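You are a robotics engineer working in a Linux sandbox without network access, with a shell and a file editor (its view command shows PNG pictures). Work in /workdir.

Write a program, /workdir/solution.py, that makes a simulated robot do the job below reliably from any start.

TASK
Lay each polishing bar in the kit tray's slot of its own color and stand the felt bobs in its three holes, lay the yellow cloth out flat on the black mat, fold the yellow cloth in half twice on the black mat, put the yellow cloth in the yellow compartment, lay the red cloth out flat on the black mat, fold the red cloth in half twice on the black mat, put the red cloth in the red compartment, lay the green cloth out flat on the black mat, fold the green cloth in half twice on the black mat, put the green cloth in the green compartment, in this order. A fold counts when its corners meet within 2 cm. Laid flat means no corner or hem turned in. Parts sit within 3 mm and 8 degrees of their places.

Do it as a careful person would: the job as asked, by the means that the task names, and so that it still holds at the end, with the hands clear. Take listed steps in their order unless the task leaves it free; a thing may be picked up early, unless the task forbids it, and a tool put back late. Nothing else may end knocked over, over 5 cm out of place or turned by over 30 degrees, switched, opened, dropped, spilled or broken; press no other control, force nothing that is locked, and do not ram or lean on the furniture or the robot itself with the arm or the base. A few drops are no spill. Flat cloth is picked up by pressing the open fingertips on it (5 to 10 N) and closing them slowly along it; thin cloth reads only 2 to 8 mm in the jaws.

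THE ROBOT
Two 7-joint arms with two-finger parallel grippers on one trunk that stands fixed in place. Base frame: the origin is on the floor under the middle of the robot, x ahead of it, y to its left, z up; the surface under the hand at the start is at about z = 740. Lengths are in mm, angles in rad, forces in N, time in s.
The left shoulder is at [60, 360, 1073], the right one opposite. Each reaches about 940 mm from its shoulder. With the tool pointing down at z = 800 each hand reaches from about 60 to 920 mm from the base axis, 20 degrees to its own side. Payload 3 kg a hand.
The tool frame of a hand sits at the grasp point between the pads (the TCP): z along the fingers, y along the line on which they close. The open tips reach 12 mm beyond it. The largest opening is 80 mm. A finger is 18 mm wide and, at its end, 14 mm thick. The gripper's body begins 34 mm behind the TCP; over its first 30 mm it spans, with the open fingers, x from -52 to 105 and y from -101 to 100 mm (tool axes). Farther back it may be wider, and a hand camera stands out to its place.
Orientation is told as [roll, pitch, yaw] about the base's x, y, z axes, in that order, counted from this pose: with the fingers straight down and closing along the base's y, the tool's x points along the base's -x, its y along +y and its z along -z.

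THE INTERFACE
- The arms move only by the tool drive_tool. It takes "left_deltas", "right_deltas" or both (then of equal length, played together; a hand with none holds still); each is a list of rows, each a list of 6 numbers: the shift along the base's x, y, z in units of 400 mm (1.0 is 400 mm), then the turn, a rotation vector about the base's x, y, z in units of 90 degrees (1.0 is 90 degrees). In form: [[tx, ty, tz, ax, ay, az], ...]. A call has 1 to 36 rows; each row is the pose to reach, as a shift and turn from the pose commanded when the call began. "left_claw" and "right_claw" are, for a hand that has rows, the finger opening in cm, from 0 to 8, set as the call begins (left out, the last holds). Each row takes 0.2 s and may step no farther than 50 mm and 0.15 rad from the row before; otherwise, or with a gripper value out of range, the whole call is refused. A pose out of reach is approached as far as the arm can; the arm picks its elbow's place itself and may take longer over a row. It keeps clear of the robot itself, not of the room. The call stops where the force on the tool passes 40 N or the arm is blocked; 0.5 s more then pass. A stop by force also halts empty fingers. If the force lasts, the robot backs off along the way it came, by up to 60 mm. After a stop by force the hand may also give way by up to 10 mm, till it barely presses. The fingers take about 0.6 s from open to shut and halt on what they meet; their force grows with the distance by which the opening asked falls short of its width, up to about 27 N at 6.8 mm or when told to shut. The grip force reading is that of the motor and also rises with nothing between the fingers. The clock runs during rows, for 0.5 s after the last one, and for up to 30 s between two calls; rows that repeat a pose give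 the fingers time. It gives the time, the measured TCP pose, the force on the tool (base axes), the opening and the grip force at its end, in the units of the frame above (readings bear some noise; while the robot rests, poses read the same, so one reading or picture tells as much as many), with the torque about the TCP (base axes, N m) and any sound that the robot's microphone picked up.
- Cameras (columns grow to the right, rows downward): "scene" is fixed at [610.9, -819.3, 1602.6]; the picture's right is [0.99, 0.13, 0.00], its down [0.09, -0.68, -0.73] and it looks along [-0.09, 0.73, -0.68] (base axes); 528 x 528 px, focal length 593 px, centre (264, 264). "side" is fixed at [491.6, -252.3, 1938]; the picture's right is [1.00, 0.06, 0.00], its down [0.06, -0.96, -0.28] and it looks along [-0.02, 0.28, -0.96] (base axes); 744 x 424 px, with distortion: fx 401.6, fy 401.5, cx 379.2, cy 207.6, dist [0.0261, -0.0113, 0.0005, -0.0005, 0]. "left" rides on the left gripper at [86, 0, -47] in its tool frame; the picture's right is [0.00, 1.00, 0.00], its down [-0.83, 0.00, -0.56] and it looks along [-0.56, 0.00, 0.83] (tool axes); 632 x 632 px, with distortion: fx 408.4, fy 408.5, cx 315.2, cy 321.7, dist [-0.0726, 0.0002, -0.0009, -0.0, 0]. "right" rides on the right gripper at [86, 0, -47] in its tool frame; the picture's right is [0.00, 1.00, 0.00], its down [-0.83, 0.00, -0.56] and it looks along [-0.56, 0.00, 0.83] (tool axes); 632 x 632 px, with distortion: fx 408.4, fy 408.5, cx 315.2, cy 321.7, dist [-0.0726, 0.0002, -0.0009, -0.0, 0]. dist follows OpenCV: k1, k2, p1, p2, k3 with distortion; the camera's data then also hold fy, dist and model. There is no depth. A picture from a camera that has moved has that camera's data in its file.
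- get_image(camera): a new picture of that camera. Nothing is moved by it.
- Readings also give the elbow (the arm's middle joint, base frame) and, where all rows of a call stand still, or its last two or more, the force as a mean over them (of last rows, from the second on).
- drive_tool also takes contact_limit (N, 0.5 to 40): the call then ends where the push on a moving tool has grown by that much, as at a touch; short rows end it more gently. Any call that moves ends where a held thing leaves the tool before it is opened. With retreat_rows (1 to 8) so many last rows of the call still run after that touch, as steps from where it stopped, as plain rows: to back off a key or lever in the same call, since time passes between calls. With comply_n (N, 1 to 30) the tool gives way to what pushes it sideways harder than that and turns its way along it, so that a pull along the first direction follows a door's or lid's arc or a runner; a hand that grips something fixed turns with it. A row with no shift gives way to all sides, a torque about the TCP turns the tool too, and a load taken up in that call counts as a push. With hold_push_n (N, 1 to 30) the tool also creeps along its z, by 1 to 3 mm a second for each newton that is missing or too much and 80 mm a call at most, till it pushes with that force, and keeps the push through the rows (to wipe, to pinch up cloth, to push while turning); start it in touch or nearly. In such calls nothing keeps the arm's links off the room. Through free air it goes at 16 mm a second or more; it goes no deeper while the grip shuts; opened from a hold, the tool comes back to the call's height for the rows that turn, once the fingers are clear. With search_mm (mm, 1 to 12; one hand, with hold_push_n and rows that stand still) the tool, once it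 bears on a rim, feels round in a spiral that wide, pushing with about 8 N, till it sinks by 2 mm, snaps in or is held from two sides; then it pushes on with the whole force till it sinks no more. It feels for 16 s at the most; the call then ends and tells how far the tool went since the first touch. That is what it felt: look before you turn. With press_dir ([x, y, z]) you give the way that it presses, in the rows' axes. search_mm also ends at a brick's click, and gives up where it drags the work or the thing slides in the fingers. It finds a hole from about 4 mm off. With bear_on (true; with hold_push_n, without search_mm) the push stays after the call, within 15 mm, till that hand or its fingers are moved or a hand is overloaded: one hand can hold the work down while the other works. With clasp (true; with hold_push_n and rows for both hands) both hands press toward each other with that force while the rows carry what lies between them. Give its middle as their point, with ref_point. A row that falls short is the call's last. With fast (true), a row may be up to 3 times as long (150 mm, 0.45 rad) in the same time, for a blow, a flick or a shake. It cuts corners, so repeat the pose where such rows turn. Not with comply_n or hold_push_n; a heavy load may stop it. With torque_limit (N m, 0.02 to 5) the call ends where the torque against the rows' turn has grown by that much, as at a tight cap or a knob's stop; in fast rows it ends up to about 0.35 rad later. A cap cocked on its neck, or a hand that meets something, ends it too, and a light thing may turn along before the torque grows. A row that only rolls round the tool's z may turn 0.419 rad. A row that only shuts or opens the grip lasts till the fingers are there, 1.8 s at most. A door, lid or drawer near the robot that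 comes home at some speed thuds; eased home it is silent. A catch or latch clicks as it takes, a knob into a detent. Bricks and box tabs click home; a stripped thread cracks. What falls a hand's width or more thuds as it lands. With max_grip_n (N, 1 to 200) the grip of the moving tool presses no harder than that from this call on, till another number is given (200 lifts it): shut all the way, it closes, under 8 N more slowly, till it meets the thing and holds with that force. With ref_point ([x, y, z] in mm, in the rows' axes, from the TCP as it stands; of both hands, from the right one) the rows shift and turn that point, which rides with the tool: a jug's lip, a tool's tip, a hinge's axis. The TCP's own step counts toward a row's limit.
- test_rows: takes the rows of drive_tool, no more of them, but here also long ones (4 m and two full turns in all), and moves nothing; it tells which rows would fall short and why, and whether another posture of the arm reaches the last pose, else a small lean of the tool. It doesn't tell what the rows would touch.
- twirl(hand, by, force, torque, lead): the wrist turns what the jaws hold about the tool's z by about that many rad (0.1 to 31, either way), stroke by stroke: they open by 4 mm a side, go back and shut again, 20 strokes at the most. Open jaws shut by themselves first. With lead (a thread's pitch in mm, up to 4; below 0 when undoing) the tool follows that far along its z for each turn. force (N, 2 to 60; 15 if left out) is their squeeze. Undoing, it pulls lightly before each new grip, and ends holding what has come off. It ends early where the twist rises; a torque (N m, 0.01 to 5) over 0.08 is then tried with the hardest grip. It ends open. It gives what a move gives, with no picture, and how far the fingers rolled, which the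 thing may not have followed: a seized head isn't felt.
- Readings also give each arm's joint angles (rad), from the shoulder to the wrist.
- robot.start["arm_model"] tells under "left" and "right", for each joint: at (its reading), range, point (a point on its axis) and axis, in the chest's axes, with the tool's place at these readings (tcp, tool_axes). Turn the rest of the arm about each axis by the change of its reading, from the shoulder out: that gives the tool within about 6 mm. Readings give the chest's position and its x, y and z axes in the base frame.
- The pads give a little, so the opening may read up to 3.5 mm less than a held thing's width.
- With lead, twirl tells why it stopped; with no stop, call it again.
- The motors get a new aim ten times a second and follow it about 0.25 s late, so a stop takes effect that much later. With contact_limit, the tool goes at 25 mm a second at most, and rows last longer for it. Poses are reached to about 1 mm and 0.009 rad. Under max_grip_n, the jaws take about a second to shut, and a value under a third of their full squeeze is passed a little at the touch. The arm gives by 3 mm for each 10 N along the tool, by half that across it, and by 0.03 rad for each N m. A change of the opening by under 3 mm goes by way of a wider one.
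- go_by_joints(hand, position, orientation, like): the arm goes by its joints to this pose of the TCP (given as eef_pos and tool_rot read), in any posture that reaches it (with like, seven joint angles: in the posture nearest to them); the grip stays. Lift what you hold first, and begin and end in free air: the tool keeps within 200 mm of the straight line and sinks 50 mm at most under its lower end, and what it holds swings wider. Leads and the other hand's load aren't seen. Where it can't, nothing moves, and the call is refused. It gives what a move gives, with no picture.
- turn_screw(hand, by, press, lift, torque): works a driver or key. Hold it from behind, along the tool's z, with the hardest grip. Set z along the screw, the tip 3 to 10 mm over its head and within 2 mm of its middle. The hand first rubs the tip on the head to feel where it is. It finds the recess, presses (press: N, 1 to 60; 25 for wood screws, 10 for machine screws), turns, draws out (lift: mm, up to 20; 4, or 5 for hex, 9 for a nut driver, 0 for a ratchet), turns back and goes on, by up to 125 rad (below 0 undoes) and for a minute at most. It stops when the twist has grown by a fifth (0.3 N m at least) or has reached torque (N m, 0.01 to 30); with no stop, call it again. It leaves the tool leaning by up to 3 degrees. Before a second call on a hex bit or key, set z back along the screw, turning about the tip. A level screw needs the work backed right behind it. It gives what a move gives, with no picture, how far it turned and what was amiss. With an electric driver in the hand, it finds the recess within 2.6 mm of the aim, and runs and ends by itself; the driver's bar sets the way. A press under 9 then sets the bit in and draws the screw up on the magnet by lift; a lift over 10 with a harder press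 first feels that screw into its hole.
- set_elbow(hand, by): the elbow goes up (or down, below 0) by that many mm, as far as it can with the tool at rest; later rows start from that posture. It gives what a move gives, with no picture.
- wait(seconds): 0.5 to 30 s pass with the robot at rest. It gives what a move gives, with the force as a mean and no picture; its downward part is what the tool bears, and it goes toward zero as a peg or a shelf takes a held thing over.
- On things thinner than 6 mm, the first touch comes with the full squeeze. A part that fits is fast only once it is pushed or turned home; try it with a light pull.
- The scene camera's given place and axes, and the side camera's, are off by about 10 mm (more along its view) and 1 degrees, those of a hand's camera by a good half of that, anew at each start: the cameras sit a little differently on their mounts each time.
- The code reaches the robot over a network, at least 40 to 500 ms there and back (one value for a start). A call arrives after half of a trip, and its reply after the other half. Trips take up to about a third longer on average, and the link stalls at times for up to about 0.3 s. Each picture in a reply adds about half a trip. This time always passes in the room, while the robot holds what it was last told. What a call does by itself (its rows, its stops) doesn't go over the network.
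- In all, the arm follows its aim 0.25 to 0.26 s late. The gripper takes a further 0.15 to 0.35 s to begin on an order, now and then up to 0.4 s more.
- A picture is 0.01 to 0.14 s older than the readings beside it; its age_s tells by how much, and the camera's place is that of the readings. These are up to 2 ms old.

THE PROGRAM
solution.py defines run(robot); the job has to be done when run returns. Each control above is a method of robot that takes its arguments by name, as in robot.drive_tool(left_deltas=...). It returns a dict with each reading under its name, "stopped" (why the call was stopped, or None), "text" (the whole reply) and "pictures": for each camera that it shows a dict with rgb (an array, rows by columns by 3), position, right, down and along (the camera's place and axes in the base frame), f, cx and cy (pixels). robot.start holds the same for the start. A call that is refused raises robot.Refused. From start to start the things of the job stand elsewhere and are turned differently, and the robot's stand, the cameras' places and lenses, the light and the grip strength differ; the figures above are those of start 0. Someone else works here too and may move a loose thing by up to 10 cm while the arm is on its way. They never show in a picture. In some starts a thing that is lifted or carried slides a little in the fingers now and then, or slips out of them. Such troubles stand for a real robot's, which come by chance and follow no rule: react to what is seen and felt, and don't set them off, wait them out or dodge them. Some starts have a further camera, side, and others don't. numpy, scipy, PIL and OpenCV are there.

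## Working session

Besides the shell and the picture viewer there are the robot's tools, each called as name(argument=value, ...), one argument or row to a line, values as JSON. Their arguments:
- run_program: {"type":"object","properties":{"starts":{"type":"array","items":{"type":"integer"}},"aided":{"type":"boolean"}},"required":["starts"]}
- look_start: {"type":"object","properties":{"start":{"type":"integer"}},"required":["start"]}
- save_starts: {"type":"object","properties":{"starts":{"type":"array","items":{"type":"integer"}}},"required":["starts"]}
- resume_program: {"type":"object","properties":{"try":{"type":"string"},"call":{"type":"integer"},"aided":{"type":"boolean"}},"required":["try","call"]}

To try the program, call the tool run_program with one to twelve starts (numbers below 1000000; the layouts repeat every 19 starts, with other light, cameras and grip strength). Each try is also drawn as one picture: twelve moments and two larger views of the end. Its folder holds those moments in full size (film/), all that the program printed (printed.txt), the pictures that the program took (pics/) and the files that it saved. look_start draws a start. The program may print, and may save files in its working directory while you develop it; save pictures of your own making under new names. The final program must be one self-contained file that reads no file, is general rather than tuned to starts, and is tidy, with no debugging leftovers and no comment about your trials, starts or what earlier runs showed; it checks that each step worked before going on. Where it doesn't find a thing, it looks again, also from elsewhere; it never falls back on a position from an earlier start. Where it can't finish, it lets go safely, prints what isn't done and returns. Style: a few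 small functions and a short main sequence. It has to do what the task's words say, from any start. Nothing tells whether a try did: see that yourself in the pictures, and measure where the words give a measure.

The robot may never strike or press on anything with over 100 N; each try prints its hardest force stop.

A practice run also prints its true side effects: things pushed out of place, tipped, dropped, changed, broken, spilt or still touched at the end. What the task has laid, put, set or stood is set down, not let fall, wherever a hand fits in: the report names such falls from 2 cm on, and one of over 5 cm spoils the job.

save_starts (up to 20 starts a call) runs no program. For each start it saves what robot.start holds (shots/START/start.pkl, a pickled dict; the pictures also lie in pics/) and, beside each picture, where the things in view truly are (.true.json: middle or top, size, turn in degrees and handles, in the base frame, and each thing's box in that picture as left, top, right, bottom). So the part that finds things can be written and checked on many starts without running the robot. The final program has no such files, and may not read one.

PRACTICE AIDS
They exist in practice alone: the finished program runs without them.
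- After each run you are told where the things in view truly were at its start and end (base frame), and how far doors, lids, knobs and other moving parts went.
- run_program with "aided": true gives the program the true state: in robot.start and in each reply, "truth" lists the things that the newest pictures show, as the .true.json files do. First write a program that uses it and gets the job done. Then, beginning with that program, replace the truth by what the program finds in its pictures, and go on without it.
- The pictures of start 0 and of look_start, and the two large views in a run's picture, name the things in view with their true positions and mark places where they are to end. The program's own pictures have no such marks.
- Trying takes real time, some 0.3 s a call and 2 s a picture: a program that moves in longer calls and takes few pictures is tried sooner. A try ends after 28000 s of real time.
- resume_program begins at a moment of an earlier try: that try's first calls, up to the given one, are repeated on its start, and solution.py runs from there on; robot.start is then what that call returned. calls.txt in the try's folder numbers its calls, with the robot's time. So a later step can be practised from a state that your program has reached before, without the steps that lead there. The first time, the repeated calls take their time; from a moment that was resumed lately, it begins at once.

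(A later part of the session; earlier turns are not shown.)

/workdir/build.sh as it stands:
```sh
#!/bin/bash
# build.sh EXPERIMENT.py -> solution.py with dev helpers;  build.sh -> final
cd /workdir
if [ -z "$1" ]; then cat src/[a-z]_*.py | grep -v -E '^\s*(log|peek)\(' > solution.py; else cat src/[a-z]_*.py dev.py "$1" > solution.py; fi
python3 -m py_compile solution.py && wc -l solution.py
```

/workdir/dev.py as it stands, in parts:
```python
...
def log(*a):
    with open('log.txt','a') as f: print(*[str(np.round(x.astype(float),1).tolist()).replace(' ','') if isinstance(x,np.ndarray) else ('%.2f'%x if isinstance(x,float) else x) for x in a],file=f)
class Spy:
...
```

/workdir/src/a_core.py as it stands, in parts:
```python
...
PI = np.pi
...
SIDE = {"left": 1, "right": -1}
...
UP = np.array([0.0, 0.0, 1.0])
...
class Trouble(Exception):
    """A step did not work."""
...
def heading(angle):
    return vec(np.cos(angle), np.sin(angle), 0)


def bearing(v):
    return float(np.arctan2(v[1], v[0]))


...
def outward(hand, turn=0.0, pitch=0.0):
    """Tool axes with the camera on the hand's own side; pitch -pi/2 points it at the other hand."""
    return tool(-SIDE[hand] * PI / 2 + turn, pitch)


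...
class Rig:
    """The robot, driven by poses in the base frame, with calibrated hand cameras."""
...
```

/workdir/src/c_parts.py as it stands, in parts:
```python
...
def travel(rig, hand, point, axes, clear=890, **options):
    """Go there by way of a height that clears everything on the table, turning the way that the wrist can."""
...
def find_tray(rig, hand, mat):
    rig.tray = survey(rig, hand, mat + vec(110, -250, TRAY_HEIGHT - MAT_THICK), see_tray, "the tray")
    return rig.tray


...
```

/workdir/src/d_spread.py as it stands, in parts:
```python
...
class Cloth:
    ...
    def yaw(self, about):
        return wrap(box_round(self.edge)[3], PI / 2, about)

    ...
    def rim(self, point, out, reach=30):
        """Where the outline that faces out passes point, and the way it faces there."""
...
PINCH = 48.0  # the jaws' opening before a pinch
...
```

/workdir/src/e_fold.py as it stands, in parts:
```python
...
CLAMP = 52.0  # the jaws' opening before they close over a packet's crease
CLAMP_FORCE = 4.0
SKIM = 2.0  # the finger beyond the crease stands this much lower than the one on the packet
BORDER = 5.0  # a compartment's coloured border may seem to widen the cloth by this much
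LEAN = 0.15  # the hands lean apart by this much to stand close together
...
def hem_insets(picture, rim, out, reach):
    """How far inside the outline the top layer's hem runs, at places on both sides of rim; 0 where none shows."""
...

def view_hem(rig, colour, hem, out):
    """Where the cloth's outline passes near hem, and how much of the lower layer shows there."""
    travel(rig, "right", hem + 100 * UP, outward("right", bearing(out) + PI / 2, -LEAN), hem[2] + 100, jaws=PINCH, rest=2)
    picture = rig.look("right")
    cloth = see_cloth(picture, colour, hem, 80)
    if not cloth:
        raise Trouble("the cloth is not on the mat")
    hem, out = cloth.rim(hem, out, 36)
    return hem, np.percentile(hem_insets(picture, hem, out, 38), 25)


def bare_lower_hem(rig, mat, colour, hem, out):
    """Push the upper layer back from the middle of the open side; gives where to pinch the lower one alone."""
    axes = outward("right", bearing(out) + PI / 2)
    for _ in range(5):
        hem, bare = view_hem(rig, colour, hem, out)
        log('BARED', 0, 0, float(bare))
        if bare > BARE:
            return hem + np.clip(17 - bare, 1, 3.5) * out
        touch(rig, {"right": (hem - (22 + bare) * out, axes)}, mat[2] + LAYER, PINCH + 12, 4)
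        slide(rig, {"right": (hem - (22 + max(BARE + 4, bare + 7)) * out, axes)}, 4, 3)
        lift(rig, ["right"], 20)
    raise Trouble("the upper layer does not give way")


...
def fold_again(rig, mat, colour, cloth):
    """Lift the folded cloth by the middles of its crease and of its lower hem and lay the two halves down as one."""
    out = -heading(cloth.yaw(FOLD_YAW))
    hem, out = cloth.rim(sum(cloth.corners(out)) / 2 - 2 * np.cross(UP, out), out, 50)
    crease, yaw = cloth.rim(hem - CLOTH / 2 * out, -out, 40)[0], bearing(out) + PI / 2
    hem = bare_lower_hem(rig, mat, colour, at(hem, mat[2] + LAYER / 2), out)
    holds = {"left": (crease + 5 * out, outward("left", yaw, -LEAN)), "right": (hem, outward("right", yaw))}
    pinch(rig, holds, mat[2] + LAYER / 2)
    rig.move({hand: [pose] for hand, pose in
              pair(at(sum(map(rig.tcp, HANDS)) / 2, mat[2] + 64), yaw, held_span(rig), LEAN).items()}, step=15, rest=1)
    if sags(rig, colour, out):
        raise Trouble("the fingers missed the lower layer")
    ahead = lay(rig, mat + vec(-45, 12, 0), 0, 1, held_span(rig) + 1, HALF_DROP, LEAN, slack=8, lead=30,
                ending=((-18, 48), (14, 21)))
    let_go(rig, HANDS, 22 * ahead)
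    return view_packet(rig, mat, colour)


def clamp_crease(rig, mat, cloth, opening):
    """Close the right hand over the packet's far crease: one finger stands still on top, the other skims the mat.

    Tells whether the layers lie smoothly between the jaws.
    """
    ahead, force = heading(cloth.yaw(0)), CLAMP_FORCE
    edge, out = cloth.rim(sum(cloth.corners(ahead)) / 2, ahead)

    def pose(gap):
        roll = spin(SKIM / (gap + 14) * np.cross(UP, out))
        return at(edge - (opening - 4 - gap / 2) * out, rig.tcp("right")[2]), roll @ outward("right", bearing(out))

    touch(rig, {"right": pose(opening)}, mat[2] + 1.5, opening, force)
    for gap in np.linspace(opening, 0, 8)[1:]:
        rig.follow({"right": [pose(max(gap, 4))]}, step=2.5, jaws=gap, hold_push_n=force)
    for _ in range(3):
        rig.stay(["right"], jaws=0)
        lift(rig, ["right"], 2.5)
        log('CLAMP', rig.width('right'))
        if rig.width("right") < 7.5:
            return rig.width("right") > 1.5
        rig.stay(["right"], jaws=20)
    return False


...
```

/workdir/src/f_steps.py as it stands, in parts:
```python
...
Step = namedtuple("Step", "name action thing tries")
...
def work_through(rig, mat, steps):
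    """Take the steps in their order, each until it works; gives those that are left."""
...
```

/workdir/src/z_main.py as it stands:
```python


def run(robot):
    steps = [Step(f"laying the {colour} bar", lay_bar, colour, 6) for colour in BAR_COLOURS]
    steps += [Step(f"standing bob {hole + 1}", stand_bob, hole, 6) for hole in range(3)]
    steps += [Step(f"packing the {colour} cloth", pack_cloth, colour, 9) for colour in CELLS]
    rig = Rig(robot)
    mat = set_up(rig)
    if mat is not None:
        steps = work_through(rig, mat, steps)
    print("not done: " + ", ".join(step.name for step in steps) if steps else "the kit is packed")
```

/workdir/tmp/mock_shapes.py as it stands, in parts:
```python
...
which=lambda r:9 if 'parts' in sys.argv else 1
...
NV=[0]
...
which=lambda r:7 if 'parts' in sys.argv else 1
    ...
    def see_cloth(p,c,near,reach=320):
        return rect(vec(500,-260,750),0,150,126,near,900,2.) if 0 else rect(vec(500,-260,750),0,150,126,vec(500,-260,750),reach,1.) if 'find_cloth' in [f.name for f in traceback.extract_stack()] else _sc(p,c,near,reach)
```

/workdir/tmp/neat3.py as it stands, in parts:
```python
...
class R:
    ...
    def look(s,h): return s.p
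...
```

```bash
cd /workdir && mkdir -p old/v29 && cp src/*.py old/v29/ && python3 - <<'E'
import re
p='src/e_fold.py'; s=open(p).read()
s=s.replace("CLAMP_FORCE = 4.0\n","AIM = 6.0\n")
s=s.replace("ahead, force = heading(cloth.yaw(0)), CLAMP_FORCE","ahead, force = heading(cloth.yaw(0)), 8")
old=s[s.index("def view_hem("):s.index("def bare_lower_hem(")]
new='''def view_side(rig, hand, colour, side, out):
    """Where the cloth's outline passes near side, and how much of a lower layer shows there."""
    axes = outward(hand, bearing(out) - SIDE[hand] * PI / 2, -LEAN)
    travel(rig, hand, side + 100 * UP, axes, side[2] + 100, jaws=PINCH, rest=2)
    picture = rig.look(hand)
    cloth = see_cloth(picture, colour, side, 80)
    if not cloth:
        raise Trouble("the cloth is not on the mat")
    side, out = cloth.rim(side, out, 36)
    return side, np.percentile(hem_insets(picture, side, out, 38), 25)


'''
s=s.replace(old,new).replace('view_hem(rig, colour, hem, out)','view_side(rig, "right", colour, hem, out)')
s=s.replace('''    holds = {"left": (crease + 5 * out,''','''    log('CREASE0', crease)
    crease, _ = view_side(rig, "left", colour, crease - 12 * out, -out)
    log('CREASE1', crease)
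    holds = {"left": (crease + AIM * out,''')
open(p,'w').write(s)
p='src/z_main.py'; s=open(p).read(); s=s.replace("pack_cloth, colour, 9)","pack_cloth, colour, 20)"); open(p,'w').write(s)
E
cat > exp/e20.py <<'E'
class Stop(BaseException): pass
CAP=1400; NV=[0]
_dt=Spy.drive_tool
def _dt2(s,**kw):
    if s.last['t']>CAP: raise Stop()
    return _dt(s,**kw)
Spy.drive_tool=_dt2
def peek(rig,tag,x=None):
    global AIM
    if tag=='TRY' and x.action is pack_cloth:
        if rig.state['t']>CAP-230: raise Stop()
        NV[0]+=1; AIM=(5,8)[NV[0]%2]; log('VARIANT',x.thing,AIM)
_su=set_up
def set_up(rig):
    mat=_su(rig); log('mat',mat); return mat
_run=run
def run(robot):
    robot=Spy(robot); w=which(robot)
    NV[0]=w; log('layout',w)
    try:
        if w not in (7,16,14,18):
            rig=Rig(robot); mat=set_up(rig); find_tray(rig,'right',mat)
            order=[('yellow','red','green','yellow'),('yellow','green','red','yellow'),('red','yellow','green','yellow')][w%3]
            work_through(rig,mat,[Step(f'the {c} cloth',pack_cloth,c,5) for c in order+order[1:]])
        else: _run(robot)
    except Stop: log('CAP')
    except Exception: log(traceback.format_exc())
E
grep -n "view_hem" tmp/mock*.py; sed -i 's/view_hem=lambda rig,colour,/view_side=lambda rig,hand,colour,/' tmp/mock_shapes.py; ./build.sh exp/e20.py && ./py tmp/mock.py | tail -5; tail -n 5 /tmp/mock/log.txt | cut -c1-200; grep -c TROUBLE /tmp/mock/log.txt; cat tmp/mock_shapes.py; ls runs | grep ^028
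```

```text
1477 solution.py
the yellow cloth: the corners are 18 mm apart
the yellow cloth: the corners are 18 mm apart
the yellow cloth: the corners are 18 mm apart
the yellow cloth: the corners are 18 mm apart
the yellow cloth: the corners are 18 mm apart
t1191 recover/free_hands/lift n1 l[430.0,430.0,1075.0] F[0,1,-1] w50.0 g0 r[430.0,-430.0,1075.0] F[0,0,0] w50.0 g0  l[0.0,0.0,-1.57] r[0.0,0.0,1.57]
t1192 recover/free_hands n1 l[430.0,430.0,1075.0] F[0,1,-1] w50.0 g0  l[0.0,0.0,-1.57]
t1193 recover/free_hands/park n1 l[430.0,430.0,1060.0] F[0,1,-1] w50.0 g0  l[0.0,0.0,-1.57]
t1194 recover/free_hands n1 r[430.0,-430.0,1075.0] F[0,0,0] w50.0 g0  r[0.0,0.0,1.57]
t1195 recover/free_hands/park n1 r[430.0,-430.0,1060.0] F[0,0,0] w50.0 g0  r[0.0,0.0,1.57]
5
def shape_in(name,shape,w=2.):
    f=globals()[name]
    def g(rig,*a,**k):
        rig.robot._r.w=w; L=globals()['let_go']
        def lg(*a,**k): L(*a,**k); SH[0]=shape()
        globals()['let_go']=lg
        try: return f(rig,*a,**k)
        finally: globals()['let_go']=L
    g.__name__=name; globals()[name]=g
shape_in('lay_flat',lambda:(0.1,243,243)); shape_in('fold_once',lambda:(FOLD_YAW,126,243)); shape_in('fold_again',lambda:(0,123,126)); shape_in('put_away',lambda:(0,123,126),6.)
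coloured=lambda rgb,c:np.ones(rgb.shape[:2])
which=lambda r:9 if 'parts' in sys.argv else 1
CAP=1e9
_pa=patches
def patches(m,least=20):
    if least!=600: return _pa(m,least)
    m=np.zeros(m.shape,bool); m[200:304,244:256]=1; m[200:248,232:268]=1; return [m]
_sags=sags
sags=lambda *a:_sags(*a) and False
NV=[0]
def lies_on(s,m): NV[0]+=1; return NV[0]>1
Cloth.lies_on=lies_on
_hi=hem_insets; NH=[0]
def hem_insets(*a):
    NH[0]+=1; return _hi(*a)*0+(0,10,15)[(NH[0]-1)%3]
def see_packet(p,c,near): return rect(near,0,123,126,near,110,1.)
which=lambda r:7 if 'parts' in sys.argv else 1
if 'tray' in sys.argv:
    _sc=see_cloth
    def see_cloth(p,c,near,reach=320):
        return rect(vec(500,-260,750),0,150,126,near,900,2.) if 0 else rect(vec(500,-260,750),0,150,126,vec(500,-260,750),reach,1.) if 'find_cloth' in [f.name for f in traceback.extract_stack()] else _sc(p,c,near,reach)
028_start0
028_start1
028_start10
028_start12
028_start14
028_start16
028_start17
028_start2
028_start3
028_start6
028_start7
028_start8solution.py:1456: UserWarning: Gimbal lock detected. Setting third angle to zero since it is not possible to uniquely determine all angles.
```

run_program(
  starts=[0,1,2,3,4,5,6,8,9,11,13,17],
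  aided=true,
)

```text
start 0: the program ran to its end; ended at 1402 s after 771 calls; force stops 4, the hardest at 40 N; side effects: pk red is still touched; picture: runs/030_start0/film.png
truly, at the start (base frame, mm): felt bob middle [728.0, -94.0, 772.0], turned -62.0 degrees; felt bob middle [747.0, -129.0, 772.0], turned -62.0 degrees; felt bob middle [766.0, -165.0, 772.0], turned -62.0 degrees; white polishing bar middle [732.0, 62.0, 752.0], turned -96.0 degrees; brown polishing bar middle [690.0, 1.0, 752.0], turned -97.0 degrees; blue polishing bar middle [714.0, 140.0, 752.0], turned -94.0 degrees; yellow cloth middle [430.0, 384.0, 755.0]; black mat top [480.0, 130.0, 743.0], turned -90.0 degrees; yellow compartment top [427.0, -122.0, 746.0], turned -90.0 degrees; red cloth middle [602.0, 380.0, 753.0]; red compartment top [427.0, -288.0, 746.0], turned -90.0 degrees; green cloth middle [716.0, 236.0, 755.0]; green compartment top [593.0, -288.0, 746.0], turned -90.0 degrees; cream impeller middle [385.0, -550.0, 746.0], turned -76.0 degrees; hose tail middle [560.0, -545.0, 776.0], turned -90.0 degrees; cream impeller middle [467.0, -550.0, 746.0], turned -68.0 degrees
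truly, at the end (base frame, mm): felt bob middle [728.0, -94.0, 772.0], turned -62.0 degrees; felt bob middle [747.0, -129.0, 772.0], turned -62.0 degrees; felt bob middle [766.0, -165.0, 772.0], turned -62.0 degrees; white polishing bar middle [732.0, 62.0, 752.0], turned -96.0 degrees; brown polishing bar middle [734.0, -10.0, 752.0], turned -113.0 degrees; blue polishing bar middle [714.0, 140.0, 752.0], turned -94.0 degrees; yellow cloth middle [424.0, -123.0, 751.0]; black mat top [480.0, 130.0, 743.0], turned -90.0 degrees; yellow compartment top [427.0, -122.0, 746.0], turned -90.0 degrees; red cloth middle [480.0, 130.0, 745.0]; red compartment top [427.0, -288.0, 746.0], turned -90.0 degrees; green cloth middle [717.0, 238.0, 755.0]; green compartment top [593.0, -288.0, 746.0], turned -90.0 degrees; polishing kit tray middle [510.0, -205.0, 757.0], turned -90.0 degrees; narrow drilled block middle [747.0, -129.0, 751.0], turned -62.0 degrees
the yellow cloth: the cloth does not lie flat
the yellow cloth: done
the red cloth: the cloth does not lie flat
the red cloth: a corner is turned in
the red cloth: the second fold is not neat

start 1: the program ran to its end; ended at 1310 s after 683 calls; force stops 2, the hardest at 40 N; side effects: none; picture: runs/030_start1/film.png
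truly, at the start (base frame, mm): felt bob middle [761.0, -102.0, 772.0], turned -120.0 degrees; felt bob middle [741.0, -137.0, 772.0], turned -120.0 degrees; felt bob middle [721.0, -172.0, 772.0], turned -120.0 degrees; white polishing bar middle [714.0, 56.0, 752.0], turned -87.0 degrees; brown polishing bar middle [690.0, -2.0, 752.0], turned -92.0 degrees; blue polishing bar middle [722.0, 137.0, 752.0], turned -81.0 degrees; yellow cloth middle [430.0, 384.0, 755.0]; black mat top [480.0, 130.0, 743.0], turned -90.0 degrees; yellow compartment top [427.0, -122.0, 746.0], turned -90.0 degrees; red cloth middle [602.0, 380.0, 753.0]; red compartment top [427.0, -288.0, 746.0], turned -90.0 degrees; green cloth middle [716.0, 236.0, 755.0]; green compartment top [593.0, -288.0, 746.0], turned -90.0 degrees; narrow drilled block middle [741.0, -137.0, 751.0], turned -120.0 degrees; polishing kit tray middle [510.0, -205.0, 757.0], turned -90.0 degrees; red poppet middle [560.0, -489.0, 765.0], turned -90.0 degrees
truly, at the end (base frame, mm): felt bob middle [761.0, -102.0, 772.0], turned -120.0 degrees; felt bob middle [741.0, -137.0, 772.0], turned -120.0 degrees; felt bob middle [721.0, -172.0, 772.0], turned -120.0 degrees; white polishing bar middle [738.0, 60.0, 752.0], turned -82.0 degrees; brown polishing bar middle [690.0, -2.0, 752.0], turned -92.0 degrees; blue polishing bar middle [722.0, 137.0, 752.0], turned -81.0 degrees; yellow cloth middle [429.0, -125.0, 751.0]; black mat top [480.0, 130.0, 743.0], turned -90.0 degrees; yellow compartment top [427.0, -122.0, 746.0], turned -90.0 degrees; red cloth middle [417.0, -284.0, 750.0]; red compartment top [427.0, -288.0, 746.0], turned -90.0 degrees; green cloth middle [587.0, -294.0, 751.0]; green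 compartment top [593.0, -288.0, 746.0], turned -90.0 degrees; red poppet middle [560.0, -489.0, 765.0], turned -90.0 degrees; small drilled block middle [560.0, -515.0, 751.0], turned -90.0 degrees; polishing kit tray middle [510.0, -205.0, 757.0], turned -90.0 degrees
the yellow cloth: done
the green cloth: the corners are 32 mm apart
the green cloth: done
the red cloth: done

start 2: the program ran to its end; ended at 1400 s after 758 calls; force stops 3, the hardest at 40 N; side effects: pk green is still touched; picture: runs/030_start2/film.png
truly, at the start (base frame, mm): felt bob middle [797.0, 0.0, 772.0], turned -66.0 degrees; felt bob middle [813.0, -37.0, 772.0], turned -66.0 degrees; felt bob middle [830.0, -73.0, 772.0], turned -66.0 degrees; white polishing bar middle [690.0, 58.0, 752.0], turned -87.0 degrees; brown polishing bar middle [701.0, 0.0, 752.0], turned -83.0 degrees; blue polishing bar middle [736.0, 131.0, 752.0], turned -77.0 degrees; yellow cloth middle [430.0, 384.0, 755.0]; black mat top [480.0, 130.0, 743.0], turned -90.0 degrees; yellow compartment top [427.0, -122.0, 746.0], turned -90.0 degrees; red cloth middle [602.0, 380.0, 753.0]; red compartment top [427.0, -288.0, 746.0], turned -90.0 degrees; green cloth middle [716.0, 236.0, 755.0]; green compartment top [593.0, -288.0, 746.0], turned -90.0 degrees; cream impeller middle [385.0, -550.0, 746.0], turned -76.0 degrees; hose tail middle [560.0, -545.0, 776.0], turned -90.0 degrees; cream impeller middle [467.0, -550.0, 746.0], turned -68.0 degrees
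truly, at the end (base frame, mm): felt bob middle [797.0, 0.0, 772.0], turned -66.0 degrees; felt bob middle [813.0, -37.0, 772.0], turned -66.0 degrees; felt bob middle [830.0, -73.0, 772.0], turned -66.0 degrees; white polishing bar middle [733.0, 68.0, 752.0], turned -76.0 degrees; brown polishing bar middle [701.0, 0.0, 752.0], turned -83.0 degrees; blue polishing bar middle [736.0, 131.0, 752.0], turned -77.0 degrees; yellow cloth middle [426.0, -118.0, 751.0]; black mat top [480.0, 130.0, 743.0], turned -90.0 degrees; yellow compartment top [427.0, -122.0, 746.0], turned -90.0 degrees; red cloth middle [415.0, -282.0, 752.0]; red compartment top [427.0, -288.0, 746.0], turned -90.0 degrees; green cloth middle [496.0, 144.0, 749.0]; green compartment top [593.0, -288.0, 746.0], turned -90.0 degrees; polishing kit tray middle [510.0, -205.0, 757.0], turned -90.0 degrees; narrow drilled block middle [813.0, -37.0, 751.0], turned -66.0 degrees
the red cloth: done
the yellow cloth: the cloth does not lie flat
the yellow cloth: done
the green cloth: the first fold is not neat

start 3: the program ran to its end; ended at 1395 s after 734 calls; force stops 0; side effects: none; picture: runs/030_start3/film.png
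truly, at the start (base frame, mm): felt bob middle [727.0, -130.0, 772.0], turned -59.0 degrees; felt bob middle [748.0, -164.0, 772.0], turned -59.0 degrees; felt bob middle [768.0, -198.0, 772.0], turned -59.0 degrees; white polishing bar middle [680.0, 59.0, 752.0], turned -82.0 degrees; brown polishing bar middle [712.0, 5.0, 752.0], turned -87.0 degrees; blue polishing bar middle [692.0, 132.0, 752.0], turned -108.0 degrees; yellow cloth middle [430.0, 384.0, 755.0]; black mat top [480.0, 130.0, 743.0], turned -90.0 degrees; yellow compartment top [427.0, -122.0, 746.0], turned -90.0 degrees; red cloth middle [602.0, 380.0, 753.0]; red compartment top [427.0, -288.0, 746.0], turned -90.0 degrees; green cloth middle [716.0, 236.0, 755.0]; green compartment top [593.0, -288.0, 746.0], turned -90.0 degrees; polishing kit tray middle [510.0, -205.0, 757.0], turned -90.0 degrees; narrow drilled block middle [748.0, -164.0, 751.0], turned -59.0 degrees; red poppet middle [560.0, -489.0, 765.0], turned -90.0 degrees
truly, at the end (base frame, mm): felt bob middle [727.0, -130.0, 772.0], turned -59.0 degrees; felt bob middle [748.0, -164.0, 772.0], turned -59.0 degrees; felt bob middle [768.0, -198.0, 772.0], turned -59.0 degrees; white polishing bar middle [733.0, 73.0, 752.0], turned -69.0 degrees; brown polishing bar middle [740.0, 2.0, 752.0], turned -95.0 degrees; blue polishing bar middle [692.0, 132.0, 752.0], turned -108.0 degrees; yellow cloth middle [428.0, -127.0, 749.0]; black mat top [480.0, 130.0, 743.0], turned -90.0 degrees; yellow compartment top [427.0, -122.0, 746.0], turned -90.0 degrees; red cloth middle [602.0, 380.0, 753.0]; red compartment top [427.0, -288.0, 746.0], turned -90.0 degrees; green cloth middle [716.0, 237.0, 755.0]; green compartment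 top [593.0, -288.0, 746.0], turned -90.0 degrees; red poppet middle [560.0, -489.0, 765.0], turned -90.0 degrees; hose tail middle [560.0, -545.0, 776.0], turned -90.0 degrees; cream impeller middle [467.0, -550.0, 746.0], turned -68.0 degrees
the yellow cloth: the second fold is not neat
the yellow cloth: the fingers missed the lower layer
clearing the hands: stopped in row 16 (right hand): the held thing left the tool; the commanded pose is now the measured one
the yellow cloth: the corners are 23 mm apart
the yellow cloth: the corners are 20 mm apart

start 4: the program ran to its end; ended at 1361 s after 741 calls; force stops 0; side effects: none; picture: runs/030_start4/film.png
truly, at the start (base frame, mm): felt bob middle [762.0, -127.0, 772.0], turned -100.0 degrees; felt bob middle [755.0, -167.0, 772.0], turned -100.0 degrees; felt bob middle [748.0, -206.0, 772.0], turned -100.0 degrees; white polishing bar middle [693.0, 59.0, 752.0], turned -78.0 degrees; brown polishing bar middle [731.0, -1.0, 752.0], turned -95.0 degrees; blue polishing bar middle [741.0, 123.0, 752.0], turned -82.0 degrees; yellow cloth middle [430.0, 384.0, 755.0]; black mat top [480.0, 130.0, 743.0], turned -90.0 degrees; yellow compartment top [427.0, -122.0, 746.0], turned -90.0 degrees; red cloth middle [602.0, 380.0, 753.0]; red compartment top [427.0, -288.0, 746.0], turned -90.0 degrees; green cloth middle [716.0, 236.0, 755.0]; green compartment top [593.0, -288.0, 746.0], turned -90.0 degrees; polishing kit tray middle [510.0, -205.0, 757.0], turned -90.0 degrees; narrow drilled block middle [755.0, -167.0, 751.0], turned -100.0 degrees
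truly, at the end (base frame, mm): felt bob middle [762.0, -127.0, 772.0], turned -100.0 degrees; felt bob middle [755.0, -167.0, 772.0], turned -100.0 degrees; felt bob middle [748.0, -206.0, 772.0], turned -100.0 degrees; white polishing bar middle [734.0, 69.0, 752.0], turned -69.0 degrees; brown polishing bar middle [739.0, -2.0, 752.0], turned -98.0 degrees; blue polishing bar middle [741.0, 123.0, 752.0], turned -82.0 degrees; yellow cloth middle [410.0, -121.0, 752.0]; black mat top [480.0, 130.0, 743.0], turned -90.0 degrees; yellow compartment top [427.0, -122.0, 746.0], turned -90.0 degrees; red cloth middle [602.0, 380.0, 753.0]; red compartment top [427.0, -288.0, 746.0], turned -90.0 degrees; green cloth middle [716.0, 238.0, 755.0]; green compartment top [593.0, -288.0, 746.0], turned -90.0 degrees; red poppet middle [560.0, -489.0, 765.0], turned -90.0 degrees; hose tail middle [560.0, -545.0, 776.0], turned -90.0 degrees; cream impeller middle [467.0, -550.0, 746.0], turned -68.0 degrees
the yellow cloth: stopped in row 19 (left hand): the held thing left the tool; the commanded pose is now the measured one
the yellow cloth: the corners are 19 mm apart
the yellow cloth: a corner is turned in
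the yellow cloth: the second fold is not neat
the yellow cloth: the cloth does not lie neatly in its compartment

start 5: the program ran to its end; ended at 1141 s after 609 calls; force stops 3, the hardest at 40 N; side effects: none; picture: runs/030_start5/film.png
truly, at the start (base frame, mm): felt bob middle [762.0, -82.0, 772.0], turned -62.0 degrees; felt bob middle [781.0, -117.0, 772.0], turned -62.0 degrees; felt bob middle [800.0, -152.0, 772.0], turned -62.0 degrees; white polishing bar middle [717.0, 60.0, 752.0], turned -82.0 degrees; brown polishing bar middle [701.0, 3.0, 752.0], turned -83.0 degrees; blue polishing bar middle [699.0, 124.0, 752.0], turned -73.0 degrees; yellow cloth middle [429.0, 384.0, 755.0]; black mat top [480.0, 130.0, 743.0], turned -90.0 degrees; yellow compartment top [427.0, -122.0, 746.0], turned -90.0 degrees; red cloth middle [602.0, 380.0, 753.0]; red compartment top [427.0, -288.0, 746.0], turned -90.0 degrees; green cloth middle [716.0, 237.0, 755.0]; green compartment top [593.0, -288.0, 746.0], turned -90.0 degrees; polishing kit tray middle [510.0, -205.0, 757.0], turned -90.0 degrees; narrow drilled block middle [781.0, -117.0, 751.0], turned -62.0 degrees; brass taper plug middle [416.0, 784.0, 769.0], turned -56.0 degrees
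truly, at the end (base frame, mm): felt bob middle [762.0, -82.0, 772.0], turned -62.0 degrees; felt bob middle [781.0, -117.0, 772.0], turned -62.0 degrees; felt bob middle [800.0, -152.0, 772.0], turned -62.0 degrees; white polishing bar middle [741.0, 66.0, 752.0], turned -78.0 degrees; brown polishing bar middle [701.0, 3.0, 752.0], turned -83.0 degrees; blue polishing bar middle [699.0, 124.0, 752.0], turned -73.0 degrees; yellow cloth middle [584.0, 100.0, 749.0]; black mat top [480.0, 130.0, 743.0], turned -90.0 degrees; yellow compartment top [427.0, -122.0, 746.0], turned -90.0 degrees; red cloth middle [427.0, -287.0, 750.0]; red compartment top [427.0, -288.0, 746.0], turned -90.0 degrees; green cloth middle [717.0, 238.0, 755.0]; green compartment top [593.0, -288.0, 746.0], turned -90.0 degrees; red poppet middle [560.0, -489.0, 765.0], turned -90.0 degrees; hose tail middle [560.0, -545.0, 776.0], turned -90.0 degrees; cream impeller middle [467.0, -550.0, 746.0], turned -68.0 degrees
the red cloth: done
the yellow cloth: the corners are 28 mm apart
the yellow cloth: a corner is turned in
the yellow cloth: a corner is turned in
the yellow cloth: the cloth does not lie flat
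the yellow cloth: stopped in row 3 (left hand): the force on the tool passed its limit at 40 N (the readings are from after the stop); the commanded pose is now the measured one

start 6: the program ran to its end; ended at 1355 s after 671 calls; force stops 1, the hardest at 40 N; side effects: none; picture: runs/030_start6/film.png
truly, at the start (base frame, mm): felt bob middle [798.0, -35.0, 772.0], turned -102.0 degrees; felt bob middle [790.0, -74.0, 772.0], turned -102.0 degrees; felt bob middle [782.0, -113.0, 772.0], turned -102.0 degrees; white polishing bar middle [684.0, 70.0, 752.0], turned -95.0 degrees; brown polishing bar middle [678.0, 6.0, 752.0], turned -93.0 degrees; blue polishing bar middle [697.0, 130.0, 752.0], turned -88.0 degrees; yellow cloth middle [429.0, 384.0, 755.0]; black mat top [480.0, 130.0, 743.0], turned -90.0 degrees; yellow compartment top [427.0, -122.0, 746.0], turned -90.0 degrees; red cloth middle [602.0, 380.0, 753.0]; red compartment top [427.0, -288.0, 746.0], turned -90.0 degrees; green cloth middle [716.0, 237.0, 755.0]; green compartment top [593.0, -288.0, 746.0], turned -90.0 degrees; polishing kit tray middle [510.0, -205.0, 757.0], turned -90.0 degrees; narrow drilled block middle [790.0, -74.0, 751.0], turned -102.0 degrees
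truly, at the end (base frame, mm): felt bob middle [798.0, -35.0, 772.0], turned -102.0 degrees; felt bob middle [790.0, -74.0, 772.0], turned -102.0 degrees; felt bob middle [782.0, -113.0, 772.0], turned -102.0 degrees; white polishing bar middle [684.0, 70.0, 752.0], turned -95.0 degrees; brown polishing bar middle [735.0, -6.0, 752.0], turned -112.0 degrees; blue polishing bar middle [697.0, 130.0, 752.0], turned -88.0 degrees; yellow cloth middle [426.0, -129.0, 749.0]; black mat top [480.0, 130.0, 743.0], turned -90.0 degrees; yellow compartment top [427.0, -122.0, 746.0], turned -90.0 degrees; red cloth middle [432.0, -287.0, 750.0]; red compartment top [427.0, -288.0, 746.0], turned -90.0 degrees; green cloth middle [716.0, 238.0, 755.0]; green compartment top [593.0, -288.0, 746.0], turned -90.0 degrees; polishing kit tray middle [510.0, -205.0, 757.0], turned -90.0 degrees; cream impeller middle [385.0, -550.0, 746.0], turned -76.0 degrees; small drilled block middle [560.0, -515.0, 751.0], turned -90.0 degrees
the yellow cloth: the cloth does not lie flat
the yellow cloth: done
the red cloth: the second fold is not neat
the red cloth: done

start 8: the program ran to its end; ended at 1401 s after 664 calls; force stops 1, the hardest at 40 N; side effects: none; picture: runs/030_start8/film.png
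truly, at the start (base frame, mm): felt bob middle [761.0, -61.0, 772.0], turned -96.0 degrees; felt bob middle [757.0, -101.0, 772.0], turned -96.0 degrees; felt bob middle [753.0, -141.0, 772.0], turned -96.0 degrees; white polishing bar middle [721.0, 51.0, 752.0], turned -81.0 degrees; brown polishing bar middle [690.0, -2.0, 752.0], turned -92.0 degrees; blue polishing bar middle [709.0, 144.0, 752.0], turned -91.0 degrees; yellow cloth middle [430.0, 384.0, 755.0]; black mat top [480.0, 130.0, 743.0], turned -90.0 degrees; yellow compartment top [427.0, -122.0, 746.0], turned -90.0 degrees; red cloth middle [602.0, 380.0, 753.0]; red compartment top [427.0, -288.0, 746.0], turned -90.0 degrees; green cloth middle [716.0, 236.0, 755.0]; green compartment top [593.0, -288.0, 746.0], turned -90.0 degrees; polishing kit tray middle [510.0, -205.0, 757.0], turned -90.0 degrees; narrow drilled block middle [757.0, -101.0, 751.0], turned -96.0 degrees
truly, at the end (base frame, mm): felt bob middle [761.0, -61.0, 772.0], turned -96.0 degrees; felt bob middle [757.0, -101.0, 772.0], turned -96.0 degrees; felt bob middle [753.0, -141.0, 772.0], turned -96.0 degrees; white polishing bar middle [739.0, 55.0, 752.0], turned -78.0 degrees; brown polishing bar middle [690.0, -2.0, 752.0], turned -92.0 degrees; blue polishing bar middle [709.0, 144.0, 752.0], turned -91.0 degrees; yellow cloth middle [425.0, -121.0, 751.0]; black mat top [480.0, 130.0, 743.0], turned -90.0 degrees; yellow compartment top [427.0, -122.0, 746.0], turned -90.0 degrees; red cloth middle [413.0, -290.0, 751.0]; red compartment top [427.0, -288.0, 746.0], turned -90.0 degrees; green cloth middle [717.0, 237.0, 755.0]; green compartment top [593.0, -288.0, 746.0], turned -90.0 degrees; polishing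 kit tray middle [510.0, -205.0, 757.0], turned -90.0 degrees; narrow drilled block middle [757.0, -101.0, 751.0], turned -96.0 degrees; red poppet middle [560.0, -489.0, 765.0], turned -90.0 degrees
the red cloth: the cloth does not lie neatly in its compartment
the red cloth: done
the yellow cloth: the second fold is not neat

start 9: the program ran to its end; ended at 1291 s after 625 calls; force stops 37, the hardest at 40 N; side effects: none; picture: runs/030_start9/film.png
truly, at the start (base frame, mm): felt bob middle [776.0, -63.0, 772.0], turned -120.0 degrees; felt bob middle [756.0, -98.0, 772.0], turned -120.0 degrees; felt bob middle [736.0, -133.0, 772.0], turned -120.0 degrees; white polishing bar middle [691.0, 50.0, 752.0], turned -83.0 degrees; brown polishing bar middle [690.0, -2.0, 752.0], turned -92.0 degrees; blue polishing bar middle [738.0, 111.0, 752.0], turned -79.0 degrees; yellow cloth middle [430.0, 384.0, 755.0]; black mat top [480.0, 130.0, 743.0], turned -90.0 degrees; yellow compartment top [427.0, -122.0, 746.0], turned -90.0 degrees; red cloth middle [602.0, 380.0, 753.0]; red compartment top [427.0, -288.0, 746.0], turned -90.0 degrees; green cloth middle [716.0, 236.0, 755.0]; green compartment top [593.0, -288.0, 746.0], turned -90.0 degrees; polishing kit tray middle [510.0, -205.0, 757.0], turned -90.0 degrees; narrow drilled block middle [756.0, -98.0, 751.0], turned -120.0 degrees
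truly, at the end (base frame, mm): felt bob middle [776.0, -63.0, 772.0], turned -120.0 degrees; felt bob middle [756.0, -98.0, 772.0], turned -120.0 degrees; felt bob middle [736.0, -133.0, 772.0], turned -120.0 degrees; white polishing bar middle [738.0, 62.0, 752.0], turned -72.0 degrees; brown polishing bar middle [690.0, -2.0, 752.0], turned -92.0 degrees; blue polishing bar middle [738.0, 111.0, 752.0], turned -79.0 degrees; yellow cloth middle [425.0, -123.0, 751.0]; black mat top [480.0, 130.0, 743.0], turned -90.0 degrees; yellow compartment top [427.0, -122.0, 746.0], turned -90.0 degrees; red cloth middle [466.0, 124.0, 744.0]; red compartment top [427.0, -288.0, 746.0], turned -90.0 degrees; green cloth middle [717.0, 237.0, 755.0]; green compartment top [593.0, -288.0, 746.0], turned -90.0 degrees; red poppet middle [560.0, -489.0, 765.0], turned -90.0 degrees; hose tail middle [560.0, -545.0, 776.0], turned -90.0 degrees; cream impeller middle [467.0, -550.0, 746.0], turned -68.0 degrees
the yellow cloth: a corner is turned in
the yellow cloth: a corner is turned in
the yellow cloth: done
the red cloth: a corner is turned in
the red cloth: a corner is turned in

start 11: the program ran to its end; ended at 848 s after 450 calls; force stops 4, the hardest at 40 N; side effects: none; picture: runs/030_start11/film.png
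truly, at the start (base frame, mm): felt bob middle [727.0, -145.0, 772.0], turned -94.0 degrees; felt bob middle [724.0, -184.0, 772.0], turned -94.0 degrees; felt bob middle [721.0, -224.0, 772.0], turned -94.0 degrees; white polishing bar middle [723.0, 64.0, 752.0], turned -84.0 degrees; brown polishing bar middle [712.0, 13.0, 752.0], turned -88.0 degrees; blue polishing bar middle [713.0, 138.0, 752.0], turned -93.0 degrees; yellow cloth middle [429.0, 384.0, 755.0]; black mat top [480.0, 130.0, 743.0], turned -90.0 degrees; yellow compartment top [427.0, -122.0, 746.0], turned -90.0 degrees; red cloth middle [602.0, 380.0, 753.0]; red compartment top [427.0, -288.0, 746.0], turned -90.0 degrees; green cloth middle [716.0, 237.0, 755.0]; green compartment top [593.0, -288.0, 746.0], turned -90.0 degrees; polishing kit tray middle [510.0, -205.0, 757.0], turned -90.0 degrees; narrow drilled block middle [724.0, -184.0, 751.0], turned -94.0 degrees
truly, at the end (base frame, mm): felt bob middle [727.0, -145.0, 772.0], turned -94.0 degrees; felt bob middle [724.0, -184.0, 772.0], turned -94.0 degrees; felt bob middle [721.0, -224.0, 772.0], turned -94.0 degrees; white polishing bar middle [723.0, 64.0, 752.0], turned -84.0 degrees; brown polishing bar middle [742.0, 12.0, 752.0], turned -90.0 degrees; blue polishing bar middle [713.0, 138.0, 752.0], turned -93.0 degrees; yellow cloth middle [398.0, 384.0, 753.0]; black mat top [480.0, 130.0, 743.0], turned -90.0 degrees; yellow compartment top [427.0, -122.0, 746.0], turned -90.0 degrees; red cloth middle [458.0, 121.0, 747.0]; red compartment top [427.0, -288.0, 746.0], turned -90.0 degrees; green cloth middle [717.0, 238.0, 755.0]; green compartment top [593.0, -288.0, 746.0], turned -90.0 degrees; red poppet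 middle [560.0, -489.0, 765.0], turned -90.0 degrees; hose tail middle [560.0, -545.0, 776.0], turned -90.0 degrees; cream impeller middle [467.0, -550.0, 746.0], turned -68.0 degrees
the red cloth: a corner is turned in
the red cloth: the first fold is not neat
the red cloth: the cloth does not lie flat
the red cloth: the cloth does not lie flat
the red cloth: the hands do not get to the cloth

start 13: the program ran to its end; ended at 1402 s after 732 calls; force stops 0; side effects: none; picture: runs/030_start13/film.png
truly, at the start (base frame, mm): felt bob middle [749.0, -66.0, 772.0], turned -93.0 degrees; felt bob middle [747.0, -106.0, 772.0], turned -93.0 degrees; felt bob middle [745.0, -146.0, 772.0], turned -93.0 degrees; white polishing bar middle [729.0, 57.0, 752.0], turned -81.0 degrees; brown polishing bar middle [690.0, -2.0, 752.0], turned -92.0 degrees; blue polishing bar middle [732.0, 120.0, 752.0], turned -99.0 degrees; yellow cloth middle [430.0, 384.0, 755.0]; black mat top [480.0, 130.0, 743.0], turned -90.0 degrees; yellow compartment top [427.0, -122.0, 746.0], turned -90.0 degrees; red cloth middle [602.0, 380.0, 753.0]; red compartment top [427.0, -288.0, 746.0], turned -90.0 degrees; green cloth middle [716.0, 236.0, 755.0]; green compartment top [593.0, -288.0, 746.0], turned -90.0 degrees; cream impeller middle [385.0, -550.0, 746.0], turned -76.0 degrees; cream impeller middle [467.0, -550.0, 746.0], turned -68.0 degrees; cream impeller middle [385.0, -635.0, 746.0], turned -90.0 degrees
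truly, at the end (base frame, mm): felt bob middle [749.0, -66.0, 772.0], turned -93.0 degrees; felt bob middle [747.0, -106.0, 772.0], turned -93.0 degrees; felt bob middle [745.0, -146.0, 772.0], turned -93.0 degrees; white polishing bar middle [739.0, 59.0, 752.0], turned -80.0 degrees; brown polishing bar middle [690.0, -2.0, 752.0], turned -92.0 degrees; blue polishing bar middle [732.0, 120.0, 752.0], turned -99.0 degrees; yellow cloth middle [425.0, -126.0, 753.0]; black mat top [480.0, 130.0, 743.0], turned -90.0 degrees; yellow compartment top [427.0, -122.0, 746.0], turned -90.0 degrees; red cloth middle [423.0, -288.0, 750.0]; red compartment top [427.0, -288.0, 746.0], turned -90.0 degrees; green cloth middle [590.0, -291.0, 751.0]; green compartment top [593.0, -288.0, 746.0], turned -90.0 degrees; red poppet middle [560.0, -489.0, 765.0], turned -90.0 degrees; hose tail middle [560.0, -545.0, 776.0], turned -90.0 degrees; cream impeller middle [467.0, -550.0, 746.0], turned -68.0 degrees
the yellow cloth: done
the green cloth: done
the red cloth: done
the yellow cloth: the corners are 27 mm apart

start 17: the program ran to its end; ended at 1342 s after 702 calls; force stops 0; side effects: none; picture: runs/030_start17/film.png
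truly, at the start (base frame, mm): felt bob middle [811.0, -42.0, 772.0], turned -106.0 degrees; felt bob middle [800.0, -81.0, 772.0], turned -106.0 degrees; felt bob middle [789.0, -119.0, 772.0], turned -106.0 degrees; white polishing bar middle [784.0, 114.0, 752.0], turned -91.0 degrees; brown polishing bar middle [789.0, 52.0, 752.0], turned -88.0 degrees; blue polishing bar middle [764.0, 173.0, 752.0], turned -109.0 degrees; yellow cloth middle [480.0, 434.0, 755.0]; black mat top [530.0, 180.0, 743.0], turned -90.0 degrees; yellow compartment top [477.0, -72.0, 746.0], turned -90.0 degrees; red cloth middle [652.0, 430.0, 753.0]; red compartment top [477.0, -238.0, 746.0], turned -90.0 degrees; green cloth middle [766.0, 286.0, 755.0]; green compartment top [643.0, -238.0, 746.0], turned -90.0 degrees; cream impeller middle [435.0, -585.0, 746.0], turned -90.0 degrees; cream impeller middle [435.0, -500.0, 746.0], turned -76.0 degrees; cream impeller middle [517.0, -585.0, 746.0], turned -99.0 degrees
truly, at the end (base frame, mm): felt bob middle [811.0, -42.0, 772.0], turned -106.0 degrees; felt bob middle [800.0, -81.0, 772.0], turned -106.0 degrees; felt bob middle [789.0, -119.0, 772.0], turned -106.0 degrees; white polishing bar middle [784.0, 114.0, 752.0], turned -91.0 degrees; brown polishing bar middle [789.0, 52.0, 752.0], turned -88.0 degrees; blue polishing bar middle [764.0, 173.0, 752.0], turned -109.0 degrees; yellow cloth middle [479.0, -77.0, 753.0]; black mat top [530.0, 180.0, 743.0], turned -90.0 degrees; yellow compartment top [477.0, -72.0, 746.0], turned -90.0 degrees; red cloth middle [474.0, -242.0, 750.0]; red compartment top [477.0, -238.0, 746.0], turned -90.0 degrees; green cloth middle [766.0, 287.0, 755.0]; green compartment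 top [643.0, -238.0, 746.0], turned -90.0 degrees; red poppet middle [610.0, -439.0, 765.0], turned -90.0 degrees; polishing kit tray middle [560.0, -155.0, 757.0], turned -90.0 degrees; cream impeller middle [517.0, -500.0, 746.0], turned -68.0 degrees
the red cloth: done
the yellow cloth: the corners are 20 mm apart
the yellow cloth: the cloth does not lie neatly in its compartment
the yellow cloth: done
```

```bash
cd /workdir && python3 tmp/f2.py 030 v; python3 - <<'E'
import glob,re,numpy as np
for f in sorted(glob.glob('/workdir/runs/030_start*/log.txt')):
    T=open(f).read()
    a=[np.array(eval(x)) for x in re.findall(r'CREASE0 (\S+)',T)]; b=[np.array(eval(x)) for x in re.findall(r'CREASE1 (\S+)',T)]
    print(f[23:-8],[round(float((y-x)@[.707,.707,0]),1) for x,y in zip(a,b)],end='; ')
E
grep -h "stopped in" runs/030_start9/log.txt | awk '{print $2}' | sort | uniq -c; cat tmp/s2.py
```

```text
5 THICK g 1 B16 l3.2/2.9 r2.2/2.2 z7.3  sp117>125* w3.0 P130x128b0 G14
5 THICK r 13 B16 l3.3/3.2 r2.1/2.0 z7.3  sp118>126* w3.0 P128x128b1 G4
5 THICK r 17 B16 l3.8/3.8 r1.9/1.9 z7.3  sp119>125 w3.8 P128x127b1 G9
5 THICK r 5 B19 l2.4/2.4 r2.2/2.2 z7.7  sp115>120* w2.4 P137x128b1 G14
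5 THICK r 6 B15 l1.7/1.6 r2.1/2.1 z7.1  sp119>126 w1.6 P128x127b0 G9
5 THICK y 0 B16 l3.0/3.0 r2.1/2.2 z7.4  sp122>127* w2.8 P125x125b0 G7
5 THICK y 1 B19 l1.9/1.9 r2.0/2.0 z7.2  sp120>128 w1.9 P126x126b0 G10
5 THICK y 13 B13 l2.1/2.1 r2.1/2.2 z7.7  sp116>124 w2.1 P128x127b0 G13
5 THICK y 4 B15 l2.9/2.5 r2.0/2.0 z7.3  sp117>125 w2.5 P129x128b1 G9
5 THICK y 6 B15 l3.1/1.8 r2.2/2.2 z7.4  sp119>123* w1.8 P127x124b1 G6
5 THICK y 8 B13 l1.8/1.8 r1.7/1.7 z7.5  sp119>128 w1.8 P125x125b0 G10
5 THICK y 9 B14 l0.0/0.0 r1.8/1.8 l2.1/2.1 z7.5 !llll sp122>127* w1.9 P128x127b2 G10
5 bad y 3 B13 l1.8/1.8 r1.9/1.9 z7.7  sp119>127* w1.8 P141x132b16
5 bad y 4 B15 l0.0/0.0 r1.3/0.4 l2.4/2.4 r8.8/1.8 z7.5 !l sp120>128 w2.4 P141x135b8
5 thin r 8 B16 l2.1/2.1 r2.3/2.3 z7.4  sp119>123* w2.1 P130x127b1 G11
5 thin y 17 B15 l1.9/1.6 r2.4/2.7 z7.2  sp119>126 w1.6 P125x119b4 G11
5 thin y 3 B15 l1.5/1.5 r2.2/2.2 z7.2  sp118>127 w1.5 P132x128b1 G11
8 THICK g 13 B16 l3.3/2.6 r2.7/2.0 z7.8  sp118>125 w2.6 P132x130b0 G12
8 THICK r 2 B15 l2.3/2.3 r1.9/1.9 z7.5  sp119>124* w2.3 P131x130b0 G0
8 THICK y 2 B17 l2.0/2.0 r2.3/2.0 z7.6  sp114>120* w2.0 P127x125b0 G10
8 THICK y 4 B18 l1.6/1.6 r2.6/2.2 z7.7  sp115>123 w1.6 P132x128b2 G15
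8 bad g 1 B15 l6.3/1.6 r2.5/2.4 z7.5  sp115>121* w1.5 P138x133b1 G32
8 bad g 2 B17 l2.6/2.6 r2.3/2.2 z7.6  sp117>122* w2.6 P127x127b2 G6
8 bad r 0 B13 l2.2/2.1 r1.9/2.1 z7.6  sp120>128 w2.1 P137x133b8
8 bad r 6 B16 l1.8/1.8 r2.5/2.5 z7.7  sp115>122* w1.8 P134x132b9
8 bad y 17 B14 l7.6/2.3 r2.7/2.2 z7.7  sp115>122 w1.7 P132x126b2 G20
8 bad y 5 B15 l3.2/2.7 r2.1/2.1 z7.7  sp113>121 w1.9 P139x127b1 G28
8 bad y 8 B14 l6.3/2.5 r1.8/1.7 z7.6  sp116>122* w2.0 P141x140b0
8 miss y 3 B16 l1.8/1.7 r2.0/1.9 z7.7 
8 thin r 1 B17 l5.7/6.0 r1.8/1.8 z7.6  sp115>118* w1.6 P135x126b0 G10
8 thin r 8 B13 l1.7/1.7 r2.0/2.0 z7.7  sp120>128 w1.7 P132x129b3 G3
8 thin y 13 B15 l1.7/1.7 r2.3/2.2 z7.7  sp112>118* w1.8 P129x128b0 G13
8 thin y 17 B17 l7.2/5.5 r3.4/1.7 z7.7  sp115>119* w2.1 P132x127b0 G17
8 thin y 3 B15 l5.7/1.5 r2.1/2.1 z7.8  sp112>115* w1.5 P128x128b4 G15
0 [2.1, 1.3]; 1 [2.8, -0.6, 0.3, 1.0]; 11 []; 13 [-0.1, 0.7, 0.6, 0.7]; 17 [1.4, 0.0, 1.9, 0.3]; 2 [1.4, 0.6, 1.4]; 3 [0.1, 0.0, 1.4, 0.0]; 4 [0.6, 0.8, -0.7]; 5 [0.6, 0.7]; 6 [-0.7, -0.6, -0.1]; 8 [-0.9, 1.4, -0.1, -0.7]; 9 [-0.7];       1 draw/touch/press
      1 fold_again/lay/pull_taut
      4 fold_again/pinch
      1 fold_once/lay/pull_taut
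      4 lay_anew/lay/pull_taut
      5 open_up/lay/pull_taut
      1 open_up/pinch
      1 open_up/pinch/touch
      5 pick_cloth/pinch
     14 pick_cloth/pinch/press
      2 pick_cloth/pinch/touch
      9 pick_cloth/pinch/touch/press
import re,sys,glob
run=sys.argv[1]
for s in sys.argv[2:]:
    L=open(f'runs/{run}_start{s}/log.txt').read().split('\n'); o=''; pic=0; who=''; t=0; q=False
    for i,l in enumerate(L):
        m=re.match(r't(\d+) ',l)
        if m: t=int(m.group(1))
        w=l.split()
        if l.startswith('  pic'): pic=w[1]; who=w[3] if len(w)>3 else ''
        if l.startswith('VARIANT'): o+='\n  t%d V %s'%(t,','.join(w[1:]))
        if l.startswith('LEN'): o+=' L%d'%float(w[1])
        if l.startswith('CLOTH'):
            prev=[x for x in L[max(0,i-12):i] if re.match(r't\d+ ',x) and 'view_mat' not in x and 'park' not in x]
            tag=prev[-1].split()[1] if prev else ''; q=True
            tag='T' if 'triangle' in who else 'd' if 'draw' in tag else 'O' if 'open_up' in tag else 'A' if 'anew' in tag else 'F' if 'fold' in tag else 'c' if 'centre' in tag else '?'
            o+=' %s%s:%s'%(tag,pic,w[1][1:4] if w[1][0]=='0' else '1')
        if l.startswith('   blunt') and L[i+1].startswith('   BL'): o+=str([int(float(x)) for x in w[1][1:-1].split(',')]).replace(' ','')
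        if l.startswith('   QUAD') and q and tag in 'dFc': q=False; o+='Q'+str([int(float(x)) for x in w[1][1:-1].split(',')]).replace(' ','')+'s%d'%float(w[-1])
        if l.startswith('FLAT!'): o+=' FLAT!\n      '
        if l.startswith('BARED'): o+=' B%s:%d'%(pic,float(w[3]))
        if l.startswith('UNDER'): o+=' U%s:%s'%(pic,w[1])
        if l.startswith('   PACKET'): o+=' P%dx%db%d'%(float(w[2]),float(w[3]),max(map(float,w[4:] or [0])))
        if l.startswith('LEVER'): o+=' lv%.1f/%d'%(float(w[1]),float(w[2]))
        if l.startswith('CLAMP'): o+=' CL%s:%s'%(pic,w[1])
        if l.startswith('GAP'): o+=' G%d'%float(w[1])
        if l.startswith('HANGW'): o+=' H'+w[1]
        if l.startswith('STOWED'): o+=' ST%s:%s'%(pic,w[6] if len(w)>6 else '')
        if l.startswith('TROUBLE'): o+=' !'+re.sub(r'stopped in row \d+ ','',' '.join(w[1 if w[0][-1]=='2' else 3:]))[:42]
        if l.startswith('DONE') and w[1] in('yellow','red','green'): o+=' '+l
    print(s,o)
```

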